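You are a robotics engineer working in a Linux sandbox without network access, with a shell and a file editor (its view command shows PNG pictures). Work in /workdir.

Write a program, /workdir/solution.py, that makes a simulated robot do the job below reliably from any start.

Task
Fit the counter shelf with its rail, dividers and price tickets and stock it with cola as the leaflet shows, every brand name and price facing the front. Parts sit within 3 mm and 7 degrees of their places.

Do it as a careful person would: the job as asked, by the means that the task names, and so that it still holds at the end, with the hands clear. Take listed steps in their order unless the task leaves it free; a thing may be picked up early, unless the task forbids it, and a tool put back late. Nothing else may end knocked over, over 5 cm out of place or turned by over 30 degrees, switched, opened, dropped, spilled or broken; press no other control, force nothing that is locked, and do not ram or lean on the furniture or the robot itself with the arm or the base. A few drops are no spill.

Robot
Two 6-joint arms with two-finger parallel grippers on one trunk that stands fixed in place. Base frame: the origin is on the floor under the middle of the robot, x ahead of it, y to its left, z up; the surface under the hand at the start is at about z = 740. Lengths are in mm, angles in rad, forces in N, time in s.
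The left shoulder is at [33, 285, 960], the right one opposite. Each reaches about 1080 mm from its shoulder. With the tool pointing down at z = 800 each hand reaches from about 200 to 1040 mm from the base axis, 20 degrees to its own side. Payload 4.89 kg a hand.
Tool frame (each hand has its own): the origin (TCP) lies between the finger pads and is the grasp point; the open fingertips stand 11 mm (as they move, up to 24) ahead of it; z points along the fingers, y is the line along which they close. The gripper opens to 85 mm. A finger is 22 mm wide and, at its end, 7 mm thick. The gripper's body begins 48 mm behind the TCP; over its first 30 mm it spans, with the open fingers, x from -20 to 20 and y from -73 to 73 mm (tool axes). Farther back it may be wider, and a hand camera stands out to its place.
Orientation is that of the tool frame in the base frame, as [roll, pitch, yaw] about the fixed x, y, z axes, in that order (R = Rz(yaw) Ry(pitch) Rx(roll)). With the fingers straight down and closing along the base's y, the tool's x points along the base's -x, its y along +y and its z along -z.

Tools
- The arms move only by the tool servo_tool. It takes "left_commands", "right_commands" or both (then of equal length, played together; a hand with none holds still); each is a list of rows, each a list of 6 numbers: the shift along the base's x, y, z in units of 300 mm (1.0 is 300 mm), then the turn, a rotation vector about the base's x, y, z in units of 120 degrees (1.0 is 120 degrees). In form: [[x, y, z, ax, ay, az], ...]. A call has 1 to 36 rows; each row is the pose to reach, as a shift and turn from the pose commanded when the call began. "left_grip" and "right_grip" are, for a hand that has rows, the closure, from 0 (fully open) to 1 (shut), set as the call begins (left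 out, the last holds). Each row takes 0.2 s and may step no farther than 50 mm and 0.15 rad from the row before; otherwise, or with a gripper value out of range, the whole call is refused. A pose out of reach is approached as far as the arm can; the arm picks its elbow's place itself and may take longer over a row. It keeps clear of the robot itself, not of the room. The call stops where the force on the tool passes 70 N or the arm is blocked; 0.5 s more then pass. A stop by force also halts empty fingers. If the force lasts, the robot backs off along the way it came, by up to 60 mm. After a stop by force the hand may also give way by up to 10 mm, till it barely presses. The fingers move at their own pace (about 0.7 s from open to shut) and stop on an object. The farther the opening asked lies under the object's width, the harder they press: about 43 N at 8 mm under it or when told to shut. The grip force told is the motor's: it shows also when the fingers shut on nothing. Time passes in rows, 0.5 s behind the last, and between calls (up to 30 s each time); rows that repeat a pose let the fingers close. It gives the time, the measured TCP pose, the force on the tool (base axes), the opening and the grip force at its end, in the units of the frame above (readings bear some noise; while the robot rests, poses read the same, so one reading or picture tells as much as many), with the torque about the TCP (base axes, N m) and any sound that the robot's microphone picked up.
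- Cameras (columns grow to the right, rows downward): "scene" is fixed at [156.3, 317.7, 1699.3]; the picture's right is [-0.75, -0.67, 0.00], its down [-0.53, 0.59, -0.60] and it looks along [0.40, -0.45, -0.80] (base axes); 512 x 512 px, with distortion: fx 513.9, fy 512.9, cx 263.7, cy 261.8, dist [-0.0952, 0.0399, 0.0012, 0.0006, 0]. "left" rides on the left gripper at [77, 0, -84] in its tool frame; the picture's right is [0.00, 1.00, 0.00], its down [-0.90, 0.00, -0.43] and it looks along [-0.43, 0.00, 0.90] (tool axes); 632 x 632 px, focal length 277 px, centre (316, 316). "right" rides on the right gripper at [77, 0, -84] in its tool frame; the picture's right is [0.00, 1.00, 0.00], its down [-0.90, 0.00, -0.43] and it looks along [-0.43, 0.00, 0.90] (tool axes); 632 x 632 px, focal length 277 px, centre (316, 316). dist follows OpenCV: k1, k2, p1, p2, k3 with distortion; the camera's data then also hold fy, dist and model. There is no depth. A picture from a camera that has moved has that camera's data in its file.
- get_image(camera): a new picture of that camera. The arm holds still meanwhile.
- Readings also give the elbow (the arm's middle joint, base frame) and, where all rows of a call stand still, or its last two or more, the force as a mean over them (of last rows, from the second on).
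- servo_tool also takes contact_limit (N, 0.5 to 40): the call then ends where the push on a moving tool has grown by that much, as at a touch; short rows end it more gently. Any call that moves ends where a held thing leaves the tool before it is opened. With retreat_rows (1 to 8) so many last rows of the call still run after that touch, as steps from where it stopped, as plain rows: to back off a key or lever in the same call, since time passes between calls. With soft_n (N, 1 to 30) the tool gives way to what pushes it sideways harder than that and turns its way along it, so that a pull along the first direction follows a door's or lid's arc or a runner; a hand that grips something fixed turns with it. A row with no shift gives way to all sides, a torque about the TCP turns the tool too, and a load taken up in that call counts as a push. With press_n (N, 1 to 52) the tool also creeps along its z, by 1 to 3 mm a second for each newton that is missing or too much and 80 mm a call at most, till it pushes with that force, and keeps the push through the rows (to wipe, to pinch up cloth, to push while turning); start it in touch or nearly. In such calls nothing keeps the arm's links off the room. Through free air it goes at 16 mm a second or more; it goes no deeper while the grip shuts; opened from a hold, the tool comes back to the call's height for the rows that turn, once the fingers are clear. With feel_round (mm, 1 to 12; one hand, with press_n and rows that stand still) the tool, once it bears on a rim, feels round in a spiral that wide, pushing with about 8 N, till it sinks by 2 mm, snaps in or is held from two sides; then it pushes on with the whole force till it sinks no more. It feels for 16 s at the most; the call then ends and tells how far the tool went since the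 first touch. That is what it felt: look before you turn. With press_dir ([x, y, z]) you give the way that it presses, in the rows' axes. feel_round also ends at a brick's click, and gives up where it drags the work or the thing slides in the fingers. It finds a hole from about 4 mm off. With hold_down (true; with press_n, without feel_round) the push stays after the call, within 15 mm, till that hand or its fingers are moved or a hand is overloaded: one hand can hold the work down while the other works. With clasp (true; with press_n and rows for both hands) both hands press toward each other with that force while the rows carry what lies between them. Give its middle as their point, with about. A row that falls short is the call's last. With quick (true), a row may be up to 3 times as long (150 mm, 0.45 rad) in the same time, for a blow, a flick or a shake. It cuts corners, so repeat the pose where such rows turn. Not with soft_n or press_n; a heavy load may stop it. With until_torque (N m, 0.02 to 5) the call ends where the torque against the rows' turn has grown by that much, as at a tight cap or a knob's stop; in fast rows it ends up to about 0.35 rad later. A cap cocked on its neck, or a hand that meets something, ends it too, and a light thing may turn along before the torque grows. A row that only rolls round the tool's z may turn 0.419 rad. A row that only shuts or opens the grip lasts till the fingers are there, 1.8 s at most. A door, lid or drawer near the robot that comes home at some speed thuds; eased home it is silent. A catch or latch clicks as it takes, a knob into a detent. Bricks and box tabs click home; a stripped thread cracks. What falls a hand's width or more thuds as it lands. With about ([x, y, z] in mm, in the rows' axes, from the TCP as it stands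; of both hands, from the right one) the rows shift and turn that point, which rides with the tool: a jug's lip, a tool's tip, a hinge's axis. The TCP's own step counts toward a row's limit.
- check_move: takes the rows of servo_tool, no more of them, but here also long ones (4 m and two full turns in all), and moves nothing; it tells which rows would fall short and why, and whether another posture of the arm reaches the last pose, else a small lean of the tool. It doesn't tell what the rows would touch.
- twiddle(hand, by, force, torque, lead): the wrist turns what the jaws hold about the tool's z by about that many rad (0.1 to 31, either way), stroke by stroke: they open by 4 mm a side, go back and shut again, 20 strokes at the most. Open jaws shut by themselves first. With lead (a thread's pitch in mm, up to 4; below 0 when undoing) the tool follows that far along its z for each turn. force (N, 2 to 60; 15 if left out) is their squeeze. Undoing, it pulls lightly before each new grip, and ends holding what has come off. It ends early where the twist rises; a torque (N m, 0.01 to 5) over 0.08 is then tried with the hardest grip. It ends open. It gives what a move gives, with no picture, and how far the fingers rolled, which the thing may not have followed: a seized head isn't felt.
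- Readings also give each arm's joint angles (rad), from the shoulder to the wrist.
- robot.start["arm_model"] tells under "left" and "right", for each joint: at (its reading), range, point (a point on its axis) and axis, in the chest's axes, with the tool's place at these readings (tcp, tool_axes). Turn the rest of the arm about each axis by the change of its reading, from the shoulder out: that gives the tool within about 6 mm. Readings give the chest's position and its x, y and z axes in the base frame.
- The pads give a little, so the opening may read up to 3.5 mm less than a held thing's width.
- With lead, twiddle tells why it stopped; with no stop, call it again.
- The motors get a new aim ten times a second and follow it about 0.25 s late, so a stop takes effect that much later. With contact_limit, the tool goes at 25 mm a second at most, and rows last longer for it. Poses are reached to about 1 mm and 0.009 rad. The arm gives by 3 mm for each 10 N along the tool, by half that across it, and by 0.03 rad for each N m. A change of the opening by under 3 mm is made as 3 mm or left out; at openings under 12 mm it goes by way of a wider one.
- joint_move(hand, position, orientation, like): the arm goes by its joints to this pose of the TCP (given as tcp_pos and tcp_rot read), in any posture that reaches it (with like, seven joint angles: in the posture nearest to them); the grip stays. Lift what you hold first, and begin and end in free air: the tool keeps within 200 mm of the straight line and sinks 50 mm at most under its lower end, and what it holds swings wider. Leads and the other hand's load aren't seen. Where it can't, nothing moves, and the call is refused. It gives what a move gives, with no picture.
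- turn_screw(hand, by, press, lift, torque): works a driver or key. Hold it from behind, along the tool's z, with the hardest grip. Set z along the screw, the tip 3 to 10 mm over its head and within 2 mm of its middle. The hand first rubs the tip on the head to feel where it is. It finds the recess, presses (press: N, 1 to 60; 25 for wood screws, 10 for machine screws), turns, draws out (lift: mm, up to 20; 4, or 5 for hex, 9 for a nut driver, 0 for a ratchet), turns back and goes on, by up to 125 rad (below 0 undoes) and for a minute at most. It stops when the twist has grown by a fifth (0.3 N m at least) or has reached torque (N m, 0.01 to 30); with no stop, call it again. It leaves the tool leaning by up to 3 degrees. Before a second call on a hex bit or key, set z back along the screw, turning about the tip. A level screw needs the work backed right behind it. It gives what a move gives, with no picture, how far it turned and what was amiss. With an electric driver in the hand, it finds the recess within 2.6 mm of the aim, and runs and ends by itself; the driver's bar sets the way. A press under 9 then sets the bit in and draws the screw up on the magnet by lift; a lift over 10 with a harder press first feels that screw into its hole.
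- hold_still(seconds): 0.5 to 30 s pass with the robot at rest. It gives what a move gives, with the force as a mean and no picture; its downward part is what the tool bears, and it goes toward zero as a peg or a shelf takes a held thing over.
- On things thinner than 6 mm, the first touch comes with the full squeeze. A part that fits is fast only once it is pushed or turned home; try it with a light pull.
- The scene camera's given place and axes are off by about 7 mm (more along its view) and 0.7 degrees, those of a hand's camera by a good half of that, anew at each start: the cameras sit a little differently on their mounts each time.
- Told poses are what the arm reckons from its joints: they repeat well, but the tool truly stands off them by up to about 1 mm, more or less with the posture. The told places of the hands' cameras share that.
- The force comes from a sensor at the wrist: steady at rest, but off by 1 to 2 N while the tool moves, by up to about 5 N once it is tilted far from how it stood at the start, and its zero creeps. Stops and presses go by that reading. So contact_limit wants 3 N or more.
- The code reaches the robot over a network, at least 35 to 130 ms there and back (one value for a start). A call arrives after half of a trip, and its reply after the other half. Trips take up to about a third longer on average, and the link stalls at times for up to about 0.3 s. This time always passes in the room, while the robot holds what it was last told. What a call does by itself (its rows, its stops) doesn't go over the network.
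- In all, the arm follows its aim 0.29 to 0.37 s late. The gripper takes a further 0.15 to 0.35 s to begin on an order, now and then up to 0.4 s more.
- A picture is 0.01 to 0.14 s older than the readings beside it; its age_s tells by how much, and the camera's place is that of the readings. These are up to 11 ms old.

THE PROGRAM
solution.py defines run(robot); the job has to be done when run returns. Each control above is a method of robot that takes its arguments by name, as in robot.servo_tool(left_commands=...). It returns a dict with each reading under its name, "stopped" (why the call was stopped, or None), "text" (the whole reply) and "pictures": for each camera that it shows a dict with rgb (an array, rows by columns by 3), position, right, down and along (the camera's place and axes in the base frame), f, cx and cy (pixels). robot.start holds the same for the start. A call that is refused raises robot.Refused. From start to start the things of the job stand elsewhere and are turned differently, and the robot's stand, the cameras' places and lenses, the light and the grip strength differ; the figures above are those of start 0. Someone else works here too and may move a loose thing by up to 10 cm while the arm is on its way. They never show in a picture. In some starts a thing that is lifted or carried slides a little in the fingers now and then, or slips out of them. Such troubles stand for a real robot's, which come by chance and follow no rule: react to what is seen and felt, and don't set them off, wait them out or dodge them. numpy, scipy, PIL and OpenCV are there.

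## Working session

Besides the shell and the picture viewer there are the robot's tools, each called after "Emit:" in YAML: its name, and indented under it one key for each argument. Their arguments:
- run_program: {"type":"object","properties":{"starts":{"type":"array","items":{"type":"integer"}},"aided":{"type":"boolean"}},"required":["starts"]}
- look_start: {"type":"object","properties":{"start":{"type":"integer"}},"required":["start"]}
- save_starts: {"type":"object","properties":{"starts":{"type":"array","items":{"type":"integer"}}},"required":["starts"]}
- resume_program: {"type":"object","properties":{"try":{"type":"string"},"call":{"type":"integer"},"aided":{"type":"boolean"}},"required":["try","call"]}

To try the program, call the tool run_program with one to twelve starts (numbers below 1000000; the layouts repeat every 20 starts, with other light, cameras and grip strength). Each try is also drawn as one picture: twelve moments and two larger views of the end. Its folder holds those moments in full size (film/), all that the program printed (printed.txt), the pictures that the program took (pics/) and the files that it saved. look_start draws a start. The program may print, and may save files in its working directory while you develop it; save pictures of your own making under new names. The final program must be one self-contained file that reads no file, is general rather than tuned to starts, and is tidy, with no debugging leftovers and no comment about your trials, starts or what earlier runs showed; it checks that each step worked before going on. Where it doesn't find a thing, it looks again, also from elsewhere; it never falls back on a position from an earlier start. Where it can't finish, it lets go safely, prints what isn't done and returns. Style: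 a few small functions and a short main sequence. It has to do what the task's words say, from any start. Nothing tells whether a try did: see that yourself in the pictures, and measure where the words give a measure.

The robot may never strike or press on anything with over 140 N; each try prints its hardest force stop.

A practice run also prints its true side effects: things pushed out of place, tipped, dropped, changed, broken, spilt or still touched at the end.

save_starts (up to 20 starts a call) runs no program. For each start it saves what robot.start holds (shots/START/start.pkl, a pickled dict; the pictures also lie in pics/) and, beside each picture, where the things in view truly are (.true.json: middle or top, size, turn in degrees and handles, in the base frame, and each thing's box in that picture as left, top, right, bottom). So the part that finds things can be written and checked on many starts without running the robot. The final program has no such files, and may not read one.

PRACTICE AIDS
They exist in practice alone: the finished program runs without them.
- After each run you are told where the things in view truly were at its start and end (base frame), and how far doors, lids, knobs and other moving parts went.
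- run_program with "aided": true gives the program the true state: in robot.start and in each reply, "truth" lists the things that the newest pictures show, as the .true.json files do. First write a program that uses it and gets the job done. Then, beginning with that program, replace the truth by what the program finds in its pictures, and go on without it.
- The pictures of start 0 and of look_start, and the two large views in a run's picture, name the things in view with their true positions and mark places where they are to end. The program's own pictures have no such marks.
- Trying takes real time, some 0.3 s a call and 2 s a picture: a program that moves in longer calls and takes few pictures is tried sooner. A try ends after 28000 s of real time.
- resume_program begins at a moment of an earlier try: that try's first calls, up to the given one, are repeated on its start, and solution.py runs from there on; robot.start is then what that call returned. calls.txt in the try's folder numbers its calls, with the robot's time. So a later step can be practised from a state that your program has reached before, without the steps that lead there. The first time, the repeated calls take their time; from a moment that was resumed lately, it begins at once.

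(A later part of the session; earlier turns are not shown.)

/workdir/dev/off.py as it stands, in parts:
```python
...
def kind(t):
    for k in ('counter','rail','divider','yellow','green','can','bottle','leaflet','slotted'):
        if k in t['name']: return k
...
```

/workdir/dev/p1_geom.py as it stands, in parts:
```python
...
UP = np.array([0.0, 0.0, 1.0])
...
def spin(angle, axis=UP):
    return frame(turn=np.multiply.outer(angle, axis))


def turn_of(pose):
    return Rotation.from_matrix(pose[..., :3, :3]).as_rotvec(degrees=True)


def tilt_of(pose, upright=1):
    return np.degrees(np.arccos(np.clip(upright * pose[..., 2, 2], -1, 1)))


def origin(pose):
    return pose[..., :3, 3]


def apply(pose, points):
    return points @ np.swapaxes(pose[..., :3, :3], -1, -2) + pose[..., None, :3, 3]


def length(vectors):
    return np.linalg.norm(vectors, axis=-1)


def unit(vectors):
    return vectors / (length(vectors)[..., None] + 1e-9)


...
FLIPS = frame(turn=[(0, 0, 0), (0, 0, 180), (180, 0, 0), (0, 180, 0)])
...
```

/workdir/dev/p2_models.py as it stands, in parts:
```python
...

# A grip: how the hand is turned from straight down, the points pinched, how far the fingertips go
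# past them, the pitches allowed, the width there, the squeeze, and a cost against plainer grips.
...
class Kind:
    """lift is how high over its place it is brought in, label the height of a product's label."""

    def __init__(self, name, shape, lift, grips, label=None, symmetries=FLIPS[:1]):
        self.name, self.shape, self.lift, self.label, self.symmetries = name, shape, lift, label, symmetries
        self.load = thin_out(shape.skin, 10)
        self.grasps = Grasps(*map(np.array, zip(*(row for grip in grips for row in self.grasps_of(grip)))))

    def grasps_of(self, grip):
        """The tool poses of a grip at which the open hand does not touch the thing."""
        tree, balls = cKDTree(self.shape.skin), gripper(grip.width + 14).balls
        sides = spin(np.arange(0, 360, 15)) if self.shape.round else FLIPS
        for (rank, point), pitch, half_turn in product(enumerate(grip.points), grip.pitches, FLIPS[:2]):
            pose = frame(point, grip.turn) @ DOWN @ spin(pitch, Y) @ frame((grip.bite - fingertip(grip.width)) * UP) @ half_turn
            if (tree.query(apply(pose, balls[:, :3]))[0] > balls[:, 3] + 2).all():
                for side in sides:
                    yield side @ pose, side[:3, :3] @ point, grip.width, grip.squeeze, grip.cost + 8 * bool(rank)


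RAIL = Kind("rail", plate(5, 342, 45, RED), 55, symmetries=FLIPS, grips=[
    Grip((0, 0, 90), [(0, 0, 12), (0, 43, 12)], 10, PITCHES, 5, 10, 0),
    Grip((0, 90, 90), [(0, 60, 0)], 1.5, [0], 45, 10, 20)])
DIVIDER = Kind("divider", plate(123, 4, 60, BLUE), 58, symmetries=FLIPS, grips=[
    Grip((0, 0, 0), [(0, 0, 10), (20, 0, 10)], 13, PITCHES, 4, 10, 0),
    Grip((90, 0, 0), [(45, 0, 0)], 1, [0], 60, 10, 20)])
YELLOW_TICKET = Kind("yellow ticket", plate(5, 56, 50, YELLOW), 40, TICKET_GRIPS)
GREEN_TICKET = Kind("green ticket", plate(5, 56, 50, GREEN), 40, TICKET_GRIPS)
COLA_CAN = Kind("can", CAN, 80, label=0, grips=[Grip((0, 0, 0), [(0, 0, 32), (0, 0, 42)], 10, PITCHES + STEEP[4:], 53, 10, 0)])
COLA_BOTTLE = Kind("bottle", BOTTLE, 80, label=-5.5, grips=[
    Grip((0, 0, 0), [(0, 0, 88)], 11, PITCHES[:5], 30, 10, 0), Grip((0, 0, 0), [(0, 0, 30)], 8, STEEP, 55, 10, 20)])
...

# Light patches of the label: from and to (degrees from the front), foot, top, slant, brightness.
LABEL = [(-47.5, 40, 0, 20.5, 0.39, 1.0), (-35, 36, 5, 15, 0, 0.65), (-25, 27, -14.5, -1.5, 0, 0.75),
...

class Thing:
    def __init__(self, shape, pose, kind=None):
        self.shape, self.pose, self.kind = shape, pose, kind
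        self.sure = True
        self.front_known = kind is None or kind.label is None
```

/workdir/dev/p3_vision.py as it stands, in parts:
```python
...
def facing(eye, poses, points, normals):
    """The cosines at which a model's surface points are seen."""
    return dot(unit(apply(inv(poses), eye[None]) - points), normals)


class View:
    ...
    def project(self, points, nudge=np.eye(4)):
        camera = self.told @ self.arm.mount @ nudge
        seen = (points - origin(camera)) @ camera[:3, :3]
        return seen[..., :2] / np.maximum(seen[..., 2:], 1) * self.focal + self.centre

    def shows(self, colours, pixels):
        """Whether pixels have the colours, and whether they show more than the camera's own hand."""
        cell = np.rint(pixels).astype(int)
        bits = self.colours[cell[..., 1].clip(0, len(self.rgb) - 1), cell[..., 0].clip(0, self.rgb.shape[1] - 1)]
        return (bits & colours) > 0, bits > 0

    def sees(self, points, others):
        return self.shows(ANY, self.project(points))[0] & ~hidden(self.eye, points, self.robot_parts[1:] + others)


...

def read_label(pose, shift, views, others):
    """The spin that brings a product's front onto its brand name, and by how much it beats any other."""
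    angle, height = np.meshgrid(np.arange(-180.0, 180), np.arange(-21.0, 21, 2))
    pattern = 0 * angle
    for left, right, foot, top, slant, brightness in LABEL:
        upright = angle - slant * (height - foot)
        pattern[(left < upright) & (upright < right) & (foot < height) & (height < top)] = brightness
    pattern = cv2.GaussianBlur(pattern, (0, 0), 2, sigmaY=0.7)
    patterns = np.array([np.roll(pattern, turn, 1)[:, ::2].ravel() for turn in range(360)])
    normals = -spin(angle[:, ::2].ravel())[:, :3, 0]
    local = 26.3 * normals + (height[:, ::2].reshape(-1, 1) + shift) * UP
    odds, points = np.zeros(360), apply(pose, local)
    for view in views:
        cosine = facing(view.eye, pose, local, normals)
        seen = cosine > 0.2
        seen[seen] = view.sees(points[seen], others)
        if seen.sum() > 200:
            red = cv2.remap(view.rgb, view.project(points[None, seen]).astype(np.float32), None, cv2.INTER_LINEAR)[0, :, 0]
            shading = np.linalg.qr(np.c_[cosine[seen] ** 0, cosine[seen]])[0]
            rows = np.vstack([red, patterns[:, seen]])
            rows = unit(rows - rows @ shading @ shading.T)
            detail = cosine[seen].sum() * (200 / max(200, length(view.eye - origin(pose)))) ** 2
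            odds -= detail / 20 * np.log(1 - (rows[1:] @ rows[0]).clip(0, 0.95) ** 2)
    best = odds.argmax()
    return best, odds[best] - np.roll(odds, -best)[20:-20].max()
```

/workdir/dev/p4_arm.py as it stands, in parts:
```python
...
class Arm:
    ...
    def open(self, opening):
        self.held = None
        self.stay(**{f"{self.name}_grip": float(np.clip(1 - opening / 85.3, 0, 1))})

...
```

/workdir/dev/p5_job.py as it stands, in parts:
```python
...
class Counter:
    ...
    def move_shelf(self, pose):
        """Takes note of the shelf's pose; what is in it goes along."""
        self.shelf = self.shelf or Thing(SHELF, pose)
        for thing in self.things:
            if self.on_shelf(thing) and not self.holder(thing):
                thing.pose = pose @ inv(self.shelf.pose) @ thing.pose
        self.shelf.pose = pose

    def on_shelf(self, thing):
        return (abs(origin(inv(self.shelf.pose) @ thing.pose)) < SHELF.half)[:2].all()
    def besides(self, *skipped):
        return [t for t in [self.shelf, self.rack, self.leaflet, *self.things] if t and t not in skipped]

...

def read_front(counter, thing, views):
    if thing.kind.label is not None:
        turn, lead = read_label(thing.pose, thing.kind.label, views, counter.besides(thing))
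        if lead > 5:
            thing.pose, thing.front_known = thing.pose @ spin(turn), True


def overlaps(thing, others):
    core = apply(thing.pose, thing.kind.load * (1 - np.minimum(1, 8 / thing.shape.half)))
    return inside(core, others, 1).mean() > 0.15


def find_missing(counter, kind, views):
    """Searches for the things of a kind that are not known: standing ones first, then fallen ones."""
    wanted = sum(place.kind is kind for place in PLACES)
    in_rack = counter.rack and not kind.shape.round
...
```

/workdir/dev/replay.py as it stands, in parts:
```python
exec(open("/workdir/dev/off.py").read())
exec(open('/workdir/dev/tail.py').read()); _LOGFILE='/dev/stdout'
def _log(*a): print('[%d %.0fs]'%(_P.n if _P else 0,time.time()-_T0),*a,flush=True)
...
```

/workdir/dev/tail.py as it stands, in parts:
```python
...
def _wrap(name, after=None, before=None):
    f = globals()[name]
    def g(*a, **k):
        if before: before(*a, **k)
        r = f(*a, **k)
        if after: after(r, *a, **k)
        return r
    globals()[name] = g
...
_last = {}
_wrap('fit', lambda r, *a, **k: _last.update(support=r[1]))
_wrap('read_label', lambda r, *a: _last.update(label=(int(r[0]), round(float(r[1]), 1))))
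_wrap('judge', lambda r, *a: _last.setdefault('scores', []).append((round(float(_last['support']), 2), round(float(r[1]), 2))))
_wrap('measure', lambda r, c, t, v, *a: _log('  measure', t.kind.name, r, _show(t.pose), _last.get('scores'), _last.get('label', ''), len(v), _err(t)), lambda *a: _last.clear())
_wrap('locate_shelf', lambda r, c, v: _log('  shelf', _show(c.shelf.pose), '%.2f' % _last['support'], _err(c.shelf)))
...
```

View /workdir/pics/a.png

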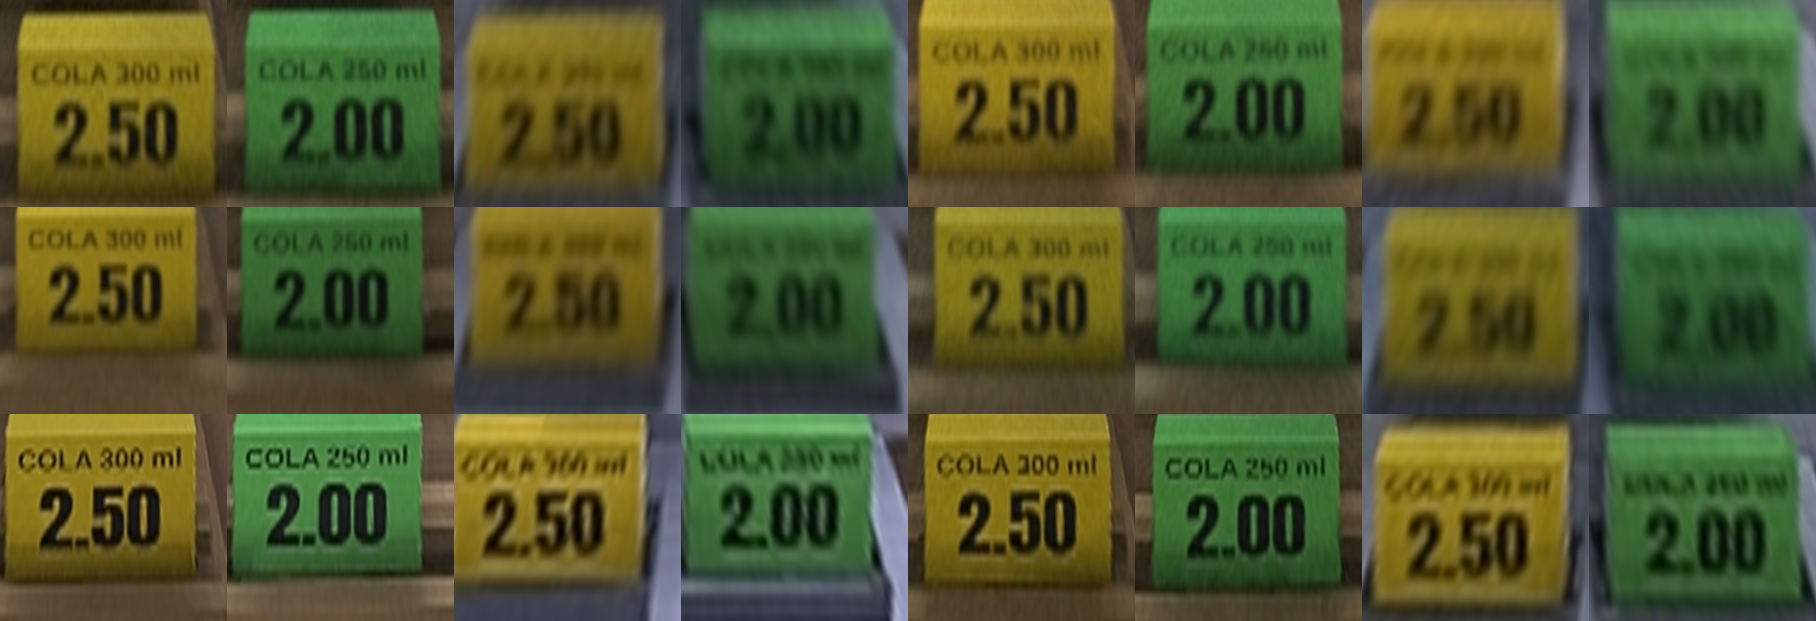

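```bash
cd /workdir && cat > dev/ed.py <<'EOF'
def sub(p,a,b):
    s=open(p).read(); assert s.count(a)==1,(p,a,s.count(a)); open(p,'w').write(s.replace(a,b))
def between(p,a,b,new):
    s=open(p).read(); assert s.count(a)==1,(p,a,s.count(a)); i=s.index(a); j=s.index(b,i+1) if b else len(s); open(p,'w').write(s[:i]+new+s[j:])
P1,P2,P3,P4,P5=['/workdir/dev/'+f for f in('p1_geom.py','p2_models.py','p3_vision.py','p4_arm.py','p5_job.py')]
EOF
python - <<'EOF'
import sys; sys.path.insert(0,'dev')
from ed import *
between(P2,"# Light patches of the label","class Thing","")
sub(P2,"""# A grip: how""",'''# Light patches of a product's label: from and to (degrees from the front), foot, top, slant, brightness.
LABEL = [(-47.5, 40, 0, 20.5, 0.39, 1.0), (-35, 36, 5, 15, 0, 0.65), (-25, 27, -14.5, -1.5, 0, 0.75),
         (-15, 18, -21, -16, 0, 0.4), (-140.5, -82, -21.5, -6.5, 0, 0.7), (-140, -90, -5, 20, 0, 0.2),
         (91.5, 94.5, -19, 20, 0, 0.35), (144.5, 147.5, -19, 20, 0, 0.35), (100, 140, -8, 10, 0, 0.25),
         (158, 176, -20, 21, 0, 0.55),
         *[(a + bend, a + bend + 6, foot, foot + 17.5, slant, 0.85) for a in (-76.5, -65.5, 58.5, 69.5)
           for bend, foot, slant in ((0, -16, 0.4), (7, 1.5, -0.4))]]
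PRICE = [(-25, 25, 13.5, 19.5, 0, -0.5), (-19, 19, -13, 5, 0, -1.0)]

# Points on a surface, and how bright each is if the thing is turned by each of the turns.
Artwork = namedtuple("Artwork", "points normals turns patterns")


def paint(patches, across, height):
    pattern = 0 * across
    for left, right, foot, top, slant, brightness in patches:
        upright = across - slant * (height - foot)
        pattern[(left < upright) & (upright < right) & (foot < height) & (height < top)] = brightness
    return cv2.GaussianBlur(pattern, (0, 0), 2, sigmaY=0.7)


def label(middle):
    angle, height = np.meshgrid(np.arange(-180.0, 180), np.arange(-21.0, 21, 2))
    pattern, normals = paint(LABEL, angle, height), -spin(angle[:, ::2].ravel())[:, :3, 0]
    return Artwork(26.3 * normals + (height[:, ::2].reshape(-1, 1) + middle) * UP, normals, spin(np.arange(360)),
                   np.array([np.roll(pattern, turn, 1)[:, ::2].ravel() for turn in range(360)]))


def price():
    across, height = np.meshgrid(np.arange(-24.0, 25), np.arange(-22.0, 23, 2))
    front = np.stack([0 * across - 2.5, across, height], -1)[:, ::2].reshape(-1, 3)
    points, pattern = np.r_[front, front * [-1, 1, 1]], paint(PRICE, across, height)[:, ::2]
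    upright, inverted, blank = pattern.ravel(), pattern[::-1].ravel(), 0 * pattern.ravel()
    return Artwork(points, unit(points * X), FLIPS, np.block([[upright, blank], [blank, upright], [inverted, blank], [blank, inverted]]))


# A grip: how''')
sub(P2,'''    """lift is how high over its place it is brought in, label the height of a product's label."""

    def __init__(self, name, shape, lift, grips, label=None, symmetries=FLIPS[:1]):
        self.name, self.shape, self.lift, self.label, self.symmetries = name, shape, lift, label, symmetries
''','''    """A sort of thing; lift is how high over its place it is brought in."""

    def __init__(self, name, shape, lift, artwork, grips):
        self.name, self.shape, self.lift, self.artwork = name, shape, lift, artwork
        self.symmetries = FLIPS[:1] if artwork else FLIPS
''')
sub(P2,"55, symmetries=FLIPS, grips=[","55, None, [")
sub(P2,"58, symmetries=FLIPS, grips=[","58, None, [")
sub(P2,"YELLOW), 40, TICKET","YELLOW), 40, price(), TICKET")
sub(P2,"GREEN), 40, TICKET","GREEN), 40, price(), TICKET")
sub(P2,"label=0, grips=[","label(0), [")
sub(P2,"label=-5.5, grips=[","label(-5.5), [")
sub(P2,"kind is None or kind.label is None","not (kind and kind.artwork)")
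between(P3,"def read_label",None,'''def read_artwork(artwork, pose, views, others):
    """The log odds for each of the turns that it brings the thing's front onto the print."""
    odds, points = np.zeros(len(artwork.turns)), apply(pose, artwork.points)
    for view in views:
        cosine = facing(view.eye, pose, artwork.points, artwork.normals)
        seen = cosine > 0.2
        seen[seen] = view.sees(points[seen], others)
        if seen.sum() > 200:
            red = cv2.remap(view.rgb, view.project(points[None, seen]).astype(np.float32), None, cv2.INTER_LINEAR)[0, :, 0]
            shading = np.linalg.qr(np.c_[cosine[seen] ** 0, cosine[seen]])[0]
            rows = np.vstack([red, artwork.patterns[:, seen]])
            rows = unit(rows - rows @ shading @ shading.T)
            detail = cosine[seen].sum() * (200 / max(200, length(view.eye - origin(pose)))) ** 2
            odds -= detail / 20 * (np.log(1 - (rows[1:] @ rows[0]).clip(0, 0.95) ** 2) + 0.2 * length(rows[1:]))
    return odds
''')
between(P5,"def read_front","def overlaps",'''def read_front(counter, thing, views):
    """Turns a thing's pose so that its front is where the print shows."""
    artwork = thing.kind.artwork
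    either_end = thing.kind is COLA_CAN and not thing.front_known and tilt_of(thing.pose) > 10
    flips = FLIPS[:3:2] if either_end else FLIPS[:1]
    odds = np.concatenate([read_artwork(artwork, thing.pose @ flip, views, counter.besides(thing)) for flip in flips])
    turns = (flips[:, None] @ artwork.turns).reshape(-1, 4, 4)
    best = turns[odds.argmax()]
    lead = odds.max() - odds[length(turn_of(inv(best) @ turns)) > 20].max()
    if lead > 5 or not thing.front_known:
        thing.pose, thing.front_known = thing.pose @ best, lead > 5
    return lead


''')
sub(P5,"""        thing.pose = pose
        read_front(counter, thing, views)
""","""        thing.pose = pose
        if thing.kind.artwork:
            read_front(counter, thing, views)
""")
sub('dev/tail.py',"_wrap('read_label', lambda r, *a: _last.update(label=(int(r[0]), round(float(r[1]), 1))))","_wrap('read_front', lambda r, *a: _last.update(label='lead %.0f' % r))")
sub('dev/tail.py',"_last.get('scores'), _last.get('label', '')","[s[1] for s in _last.get('scores', [])], _last.get('label', '')")
EOF
python dev/replay.py 012_start1 | cut -c1-220 | grep -v bottle; dev/mk.sh dev/x_short.py
```

```text
[41 1s] SURVEY
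[41 4s]   fixture shelf [525.7  -2.8 740. ] r[ 0.   0.  -0.4] 0.45
[41 20s]   measure can True [ 614.2 -278.5  807. ] r[  0.    0.  130.7] [0.7, 0.7, 0.69, 0.69] lead 64 14 ERR [0.2 0.5 0. ] yaw -0.3 tilt 0.0/0
[41 21s]   measure can True [ 340.4 -279.1  807. ] r[  0.    0.  107.6] [0.56, 0.55, 0.55, 0.56] lead 34 14 ERR [0.4 0.9 0. ] yaw 0.6 tilt 0.0/0
[41 22s]   measure can True [ 638.6 -393.9  807. ] r[  0.    0.  133.9] [0.62, 0.61, 0.61, 0.61] lead 34 14 ERR [-0.4  0.1  0. ] yaw -0.1 tilt 0.0/0
[41 22s]   measure can True [ 484.8 -419.1  807. ] r[  0.    0.  -13.2] [0.52, 0.52, 0.51, 0.52] lead 25 14 ERR [-0.2 -0.1  0. ] yaw -1.2 tilt 0.0/0
[41 28s]   measure rail True [376.1  28.8 770.5] r[  0.    0.  177.8] [0.67, 0.68, 0.64, 0.64]  14 ERR [0.1 0.8 0.5] yaw -0.2 tilt 0.0/0
[41 33s]   measure divider True [343.6 121.8 778. ] r[ 0.   0.  87.8] [0.56, 0.55, 0.56, 0.55]  14 ERR [-0.4 -0.2  0. ] yaw -0.2 tilt 0.0/0
[41 33s]   measure divider True [308.1 131.4 778. ] r[ 0.   0.  87.9] [0.37, 0.37, 0.36, 0.36]  14 ERR [0.1 0.4 0. ] yaw -0.1 tilt 0.0/0
[41 34s]   measure divider True [336.6 -61.7 778. ] r[ 0.   0.  87.8] [0.36, 0.37, 0.35, 0.35]  14 ERR [-0.4  0.3  0. ] yaw -0.2 tilt 0.0/0
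[41 38s]   measure yellow ticket True [ 298.8 -108.   773. ] r[ 0.   0.  -2.7] [0.55, 0.55, 0.54, 0.54] lead 1 14 ERR [-0.2  1.   0. ] yaw -0.7 tilt 0.0/0
[41 42s]   measure green ticket True [302.5 -13.6 773. ] r[ 0.  0. -2.] [0.67, 0.68, 0.67, 0.68] lead 2 14 ERR [0.5 0.4 0. ] yaw -0.0 tilt 0.0/0
[41 47s]   fixture other [825.2 -14.8 740. ] r[ 0.   0.  15.3] 0.32
[41 47s] SURVEYED [[260.0, -720.0], [910.0, 690.0]] [527.1   0.2 740. ] r[ 0.  0. -0.] ERR [0.1 0.2 0. ] yaw -0.0 tilt 0.0/0 ['[3.5 3.3 7.5] r[-0.  -0.1  0.3]', '[0.  2.5 6. ] r[ 0.2  0.6 -0.2]'] 14 things
1208 solution.py
```

Emit:
run_program:
  starts: [1,4]
  aided: true

```text
start 1: the program crashed; ended at 1217 s after 581 calls; force stops 0; side effects: cs bottle ticket is still touched; picture: runs/013_start1/film.png
truly, at the start (base frame, mm): front rail middle [376.0, 28.0, 770.0], turned -92.0 degrees; shelf divider middle [344.0, 122.0, 778.0], turned -92.0 degrees; shelf divider middle [337.0, -62.0, 778.0], turned -92.0 degrees; shelf divider middle [308.0, 131.0, 778.0], turned -92.0 degrees; yellow price ticket middle [299.0, -109.0, 773.0], turned -92.0 degrees; green price ticket middle [302.0, -14.0, 773.0], turned -92.0 degrees; small cola bottle middle [682.0, 313.0, 838.0], turned 76.0 degrees; small cola bottle middle [694.0, 151.0, 838.0], turned 142.0 degrees; small cola bottle middle [602.0, 386.0, 838.0], turned 4.0 degrees; small cola bottle middle [519.0, 263.0, 838.0], turned -75.0 degrees; slim cola can middle [614.0, -279.0, 807.0], turned 41.0 degrees; slim cola can middle [639.0, -394.0, 807.0], turned 44.0 degrees; slim cola can middle [340.0, -280.0, 807.0], turned 17.0 degrees; slim cola can middle [485.0, -419.0, 807.0], turned -102.0 degrees; counter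 shelf middle [527.0, 0.0, 790.0], turned -90.0 degrees; slotted block middle [340.0, 30.0, 750.0], turned -92.0 degrees
truly, at the end (base frame, mm): front rail middle [482.0, 0.0, 792.0], turned -90.0 degrees; shelf divider middle [549.0, 86.0, 800.0], turned 0.0 degrees; shelf divider middle [548.0, 0.0, 800.0], turned 180.0 degrees; shelf divider middle [548.0, -86.0, 800.0], turned 0.0 degrees; yellow price ticket middle [357.0, 349.0, 791.0], turned -90.0 degrees; green price ticket middle [302.0, -14.0, 773.0], turned -92.0 degrees; small cola bottle middle [517.0, 43.0, 868.0], turned -91.0 degrees; small cola bottle middle [577.0, 43.0, 868.0], turned -92.0 degrees; small cola bottle middle [517.0, 130.0, 868.0], turned -89.0 degrees; small cola bottle middle [578.0, 129.0, 868.0], turned -91.0 degrees; slim cola can middle [577.0, -43.0, 837.0], turned -89.0 degrees; slim cola can middle [577.0, -128.0, 837.0], turned -89.0 degrees; slim cola can middle [516.0, -43.0, 837.0], turned -90.0 degrees; slim cola can middle [518.0, -128.0, 837.0], turned -90.0 degrees; slotted block middle [340.0, 30.0, 750.0], turned -92.0 degrees; counter shelf middle [527.0, 0.0, 790.0], turned -90.0 degrees
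no yellow ticket can be gripped
the right arm did not get there: None
Traceback (most recent call last):
  File "solution.py", line 1199, in run
    try: _run(_P)
         ~~~~^^^^
  File "solution.py", line 1126, in run
    withdraw(counter)
    ~~~~~~~~^^^^^^^^^
  File "solution.py", line 1115, in withdraw
    counter.park(arm)
    ~~~~~~~~~~~~^^^^^
  File "solution.py", line 782, in park
    if not np.allclose(arm.aim, arm.rest, atol=3) and not self.go(arm, arm.rest):
                                                          ~~~~~~~^^^^^^^^^^^^^^^
  File "solution.py", line 778, in go
    arm.follow(way or [])
    ~~~~~~~~~~^^^^^^^^^^^
  File "solution.py", line 630, in follow
    self.move(pose, 30 if self.held else 32)
    ~~~~~~~~~^^^^^^^^^^^^^^^^^^^^^^^^^^^^^^^
  File "solution.py", line 625, in move
    return any(self.servo(poses[k:k + 20], **options) for k in range(0, len(poses), 20))
  File "solution.py", line 625, in <genexpr>
    return any(self.servo(poses[k:k + 20], **options) for k in range(0, len(poses), 20))
               ~~~~~~~~~~^^^^^^^^^^^^^^^^^^^^^^^^^^^^
  File "solution.py", line 620, in servo
    raise Trouble(f"the {self.name} arm did not get there: {reply['stopped']}")
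          ~~~~~~~^^^^^^^^^^^^^^^^^^^^^^^^^^^^^^^^^^^^^^^^^^^^^^^^^^^^^^^^^^^^^^
  File "solution.py", line 1207, in _tinit2
    if _n[0]>=3: raise RuntimeError('dev stop')
                 ^^^^^^^^^^^^^^^^^^^^^^^^^^^^^^
RuntimeError: dev stop

start 4: the program crashed; ended at 1154 s after 550 calls; force stops 0; side effects: none; picture: runs/013_start4/film.png
truly, at the start (base frame, mm): front rail middle [574.0, 62.0, 770.0], turned -89.0 degrees; shelf divider middle [537.0, 153.0, 778.0], turned -89.0 degrees; shelf divider middle [540.0, -31.0, 778.0], turned -89.0 degrees; shelf divider middle [501.0, 161.0, 778.0], turned -89.0 degrees; yellow price ticket middle [505.0, -79.0, 773.0], turned -89.0 degrees; green price ticket middle [503.0, 16.0, 773.0], turned -89.0 degrees; small cola bottle middle [881.0, 338.0, 838.0], turned 179.0 degrees; small cola bottle middle [631.0, 313.0, 838.0], turned 155.0 degrees; small cola bottle middle [762.0, 299.0, 838.0], turned 29.0 degrees; small cola bottle middle [620.0, 432.0, 838.0], turned -2.0 degrees; slim cola can middle [886.0, 27.0, 807.0], turned -121.0 degrees; slim cola can middle [525.0, -210.0, 807.0], turned -51.0 degrees; slim cola can middle [783.0, -306.0, 807.0], turned -172.0 degrees; slim cola can middle [907.0, -299.0, 807.0], turned 88.0 degrees; slotted block middle [538.0, 61.0, 750.0], turned -89.0 degrees; counter shelf middle [727.0, 50.0, 790.0], turned -90.0 degrees
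truly, at the end (base frame, mm): front rail middle [682.0, 51.0, 792.0], turned -90.0 degrees; shelf divider middle [748.0, 136.0, 800.0], turned 0.0 degrees; shelf divider middle [748.0, 50.0, 800.0], turned 0.0 degrees; shelf divider middle [748.0, -36.0, 800.0], turned 0.0 degrees; yellow price ticket middle [648.0, 136.0, 771.0], turned -90.0 degrees; green price ticket middle [503.0, 16.0, 773.0], turned -89.0 degrees; small cola bottle middle [777.0, 181.0, 868.0], turned -88.0 degrees; small cola bottle middle [717.0, 94.0, 868.0], turned -90.0 degrees; small cola bottle middle [777.0, 93.0, 868.0], turned -88.0 degrees; small cola bottle middle [718.0, 181.0, 868.0], turned -87.0 degrees; slim cola can middle [778.0, 8.0, 837.0], turned -89.0 degrees; slim cola can middle [719.0, 6.0, 837.0], turned -90.0 degrees; slim cola can middle [777.0, -78.0, 837.0], turned -88.0 degrees; slim cola can middle [718.0, -79.0, 837.0], turned -87.0 degrees; counter shelf middle [727.0, 50.0, 790.0], turned -90.0 degrees; slotted block middle [538.0, 61.0, 750.0], turned -89.0 degrees
no yellow ticket can be gripped
no yellow ticket can be gripped
Traceback (most recent call last):
  File "solution.py", line 1199, in run
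    try: _run(_P)
         ~~~~^^^^
  File "solution.py", line 1131, in run
    advance(counter, place)
    ~~~~~~~^^^^^^^^^^^^^^^^
  File "solution.py", line 1095, in advance
    raise Trouble(f"no {place.kind.name} can be gripped")
          ~~~~~~~^^^^^^^^^^^^^^^^^^^^^^^^^^^^^^^^^^^^^^^^
  File "solution.py", line 1207, in _tinit2
    if _n[0]>=3: raise RuntimeError('dev stop')
                 ^^^^^^^^^^^^^^^^^^^^^^^^^^^^^^
RuntimeError: dev stop
```

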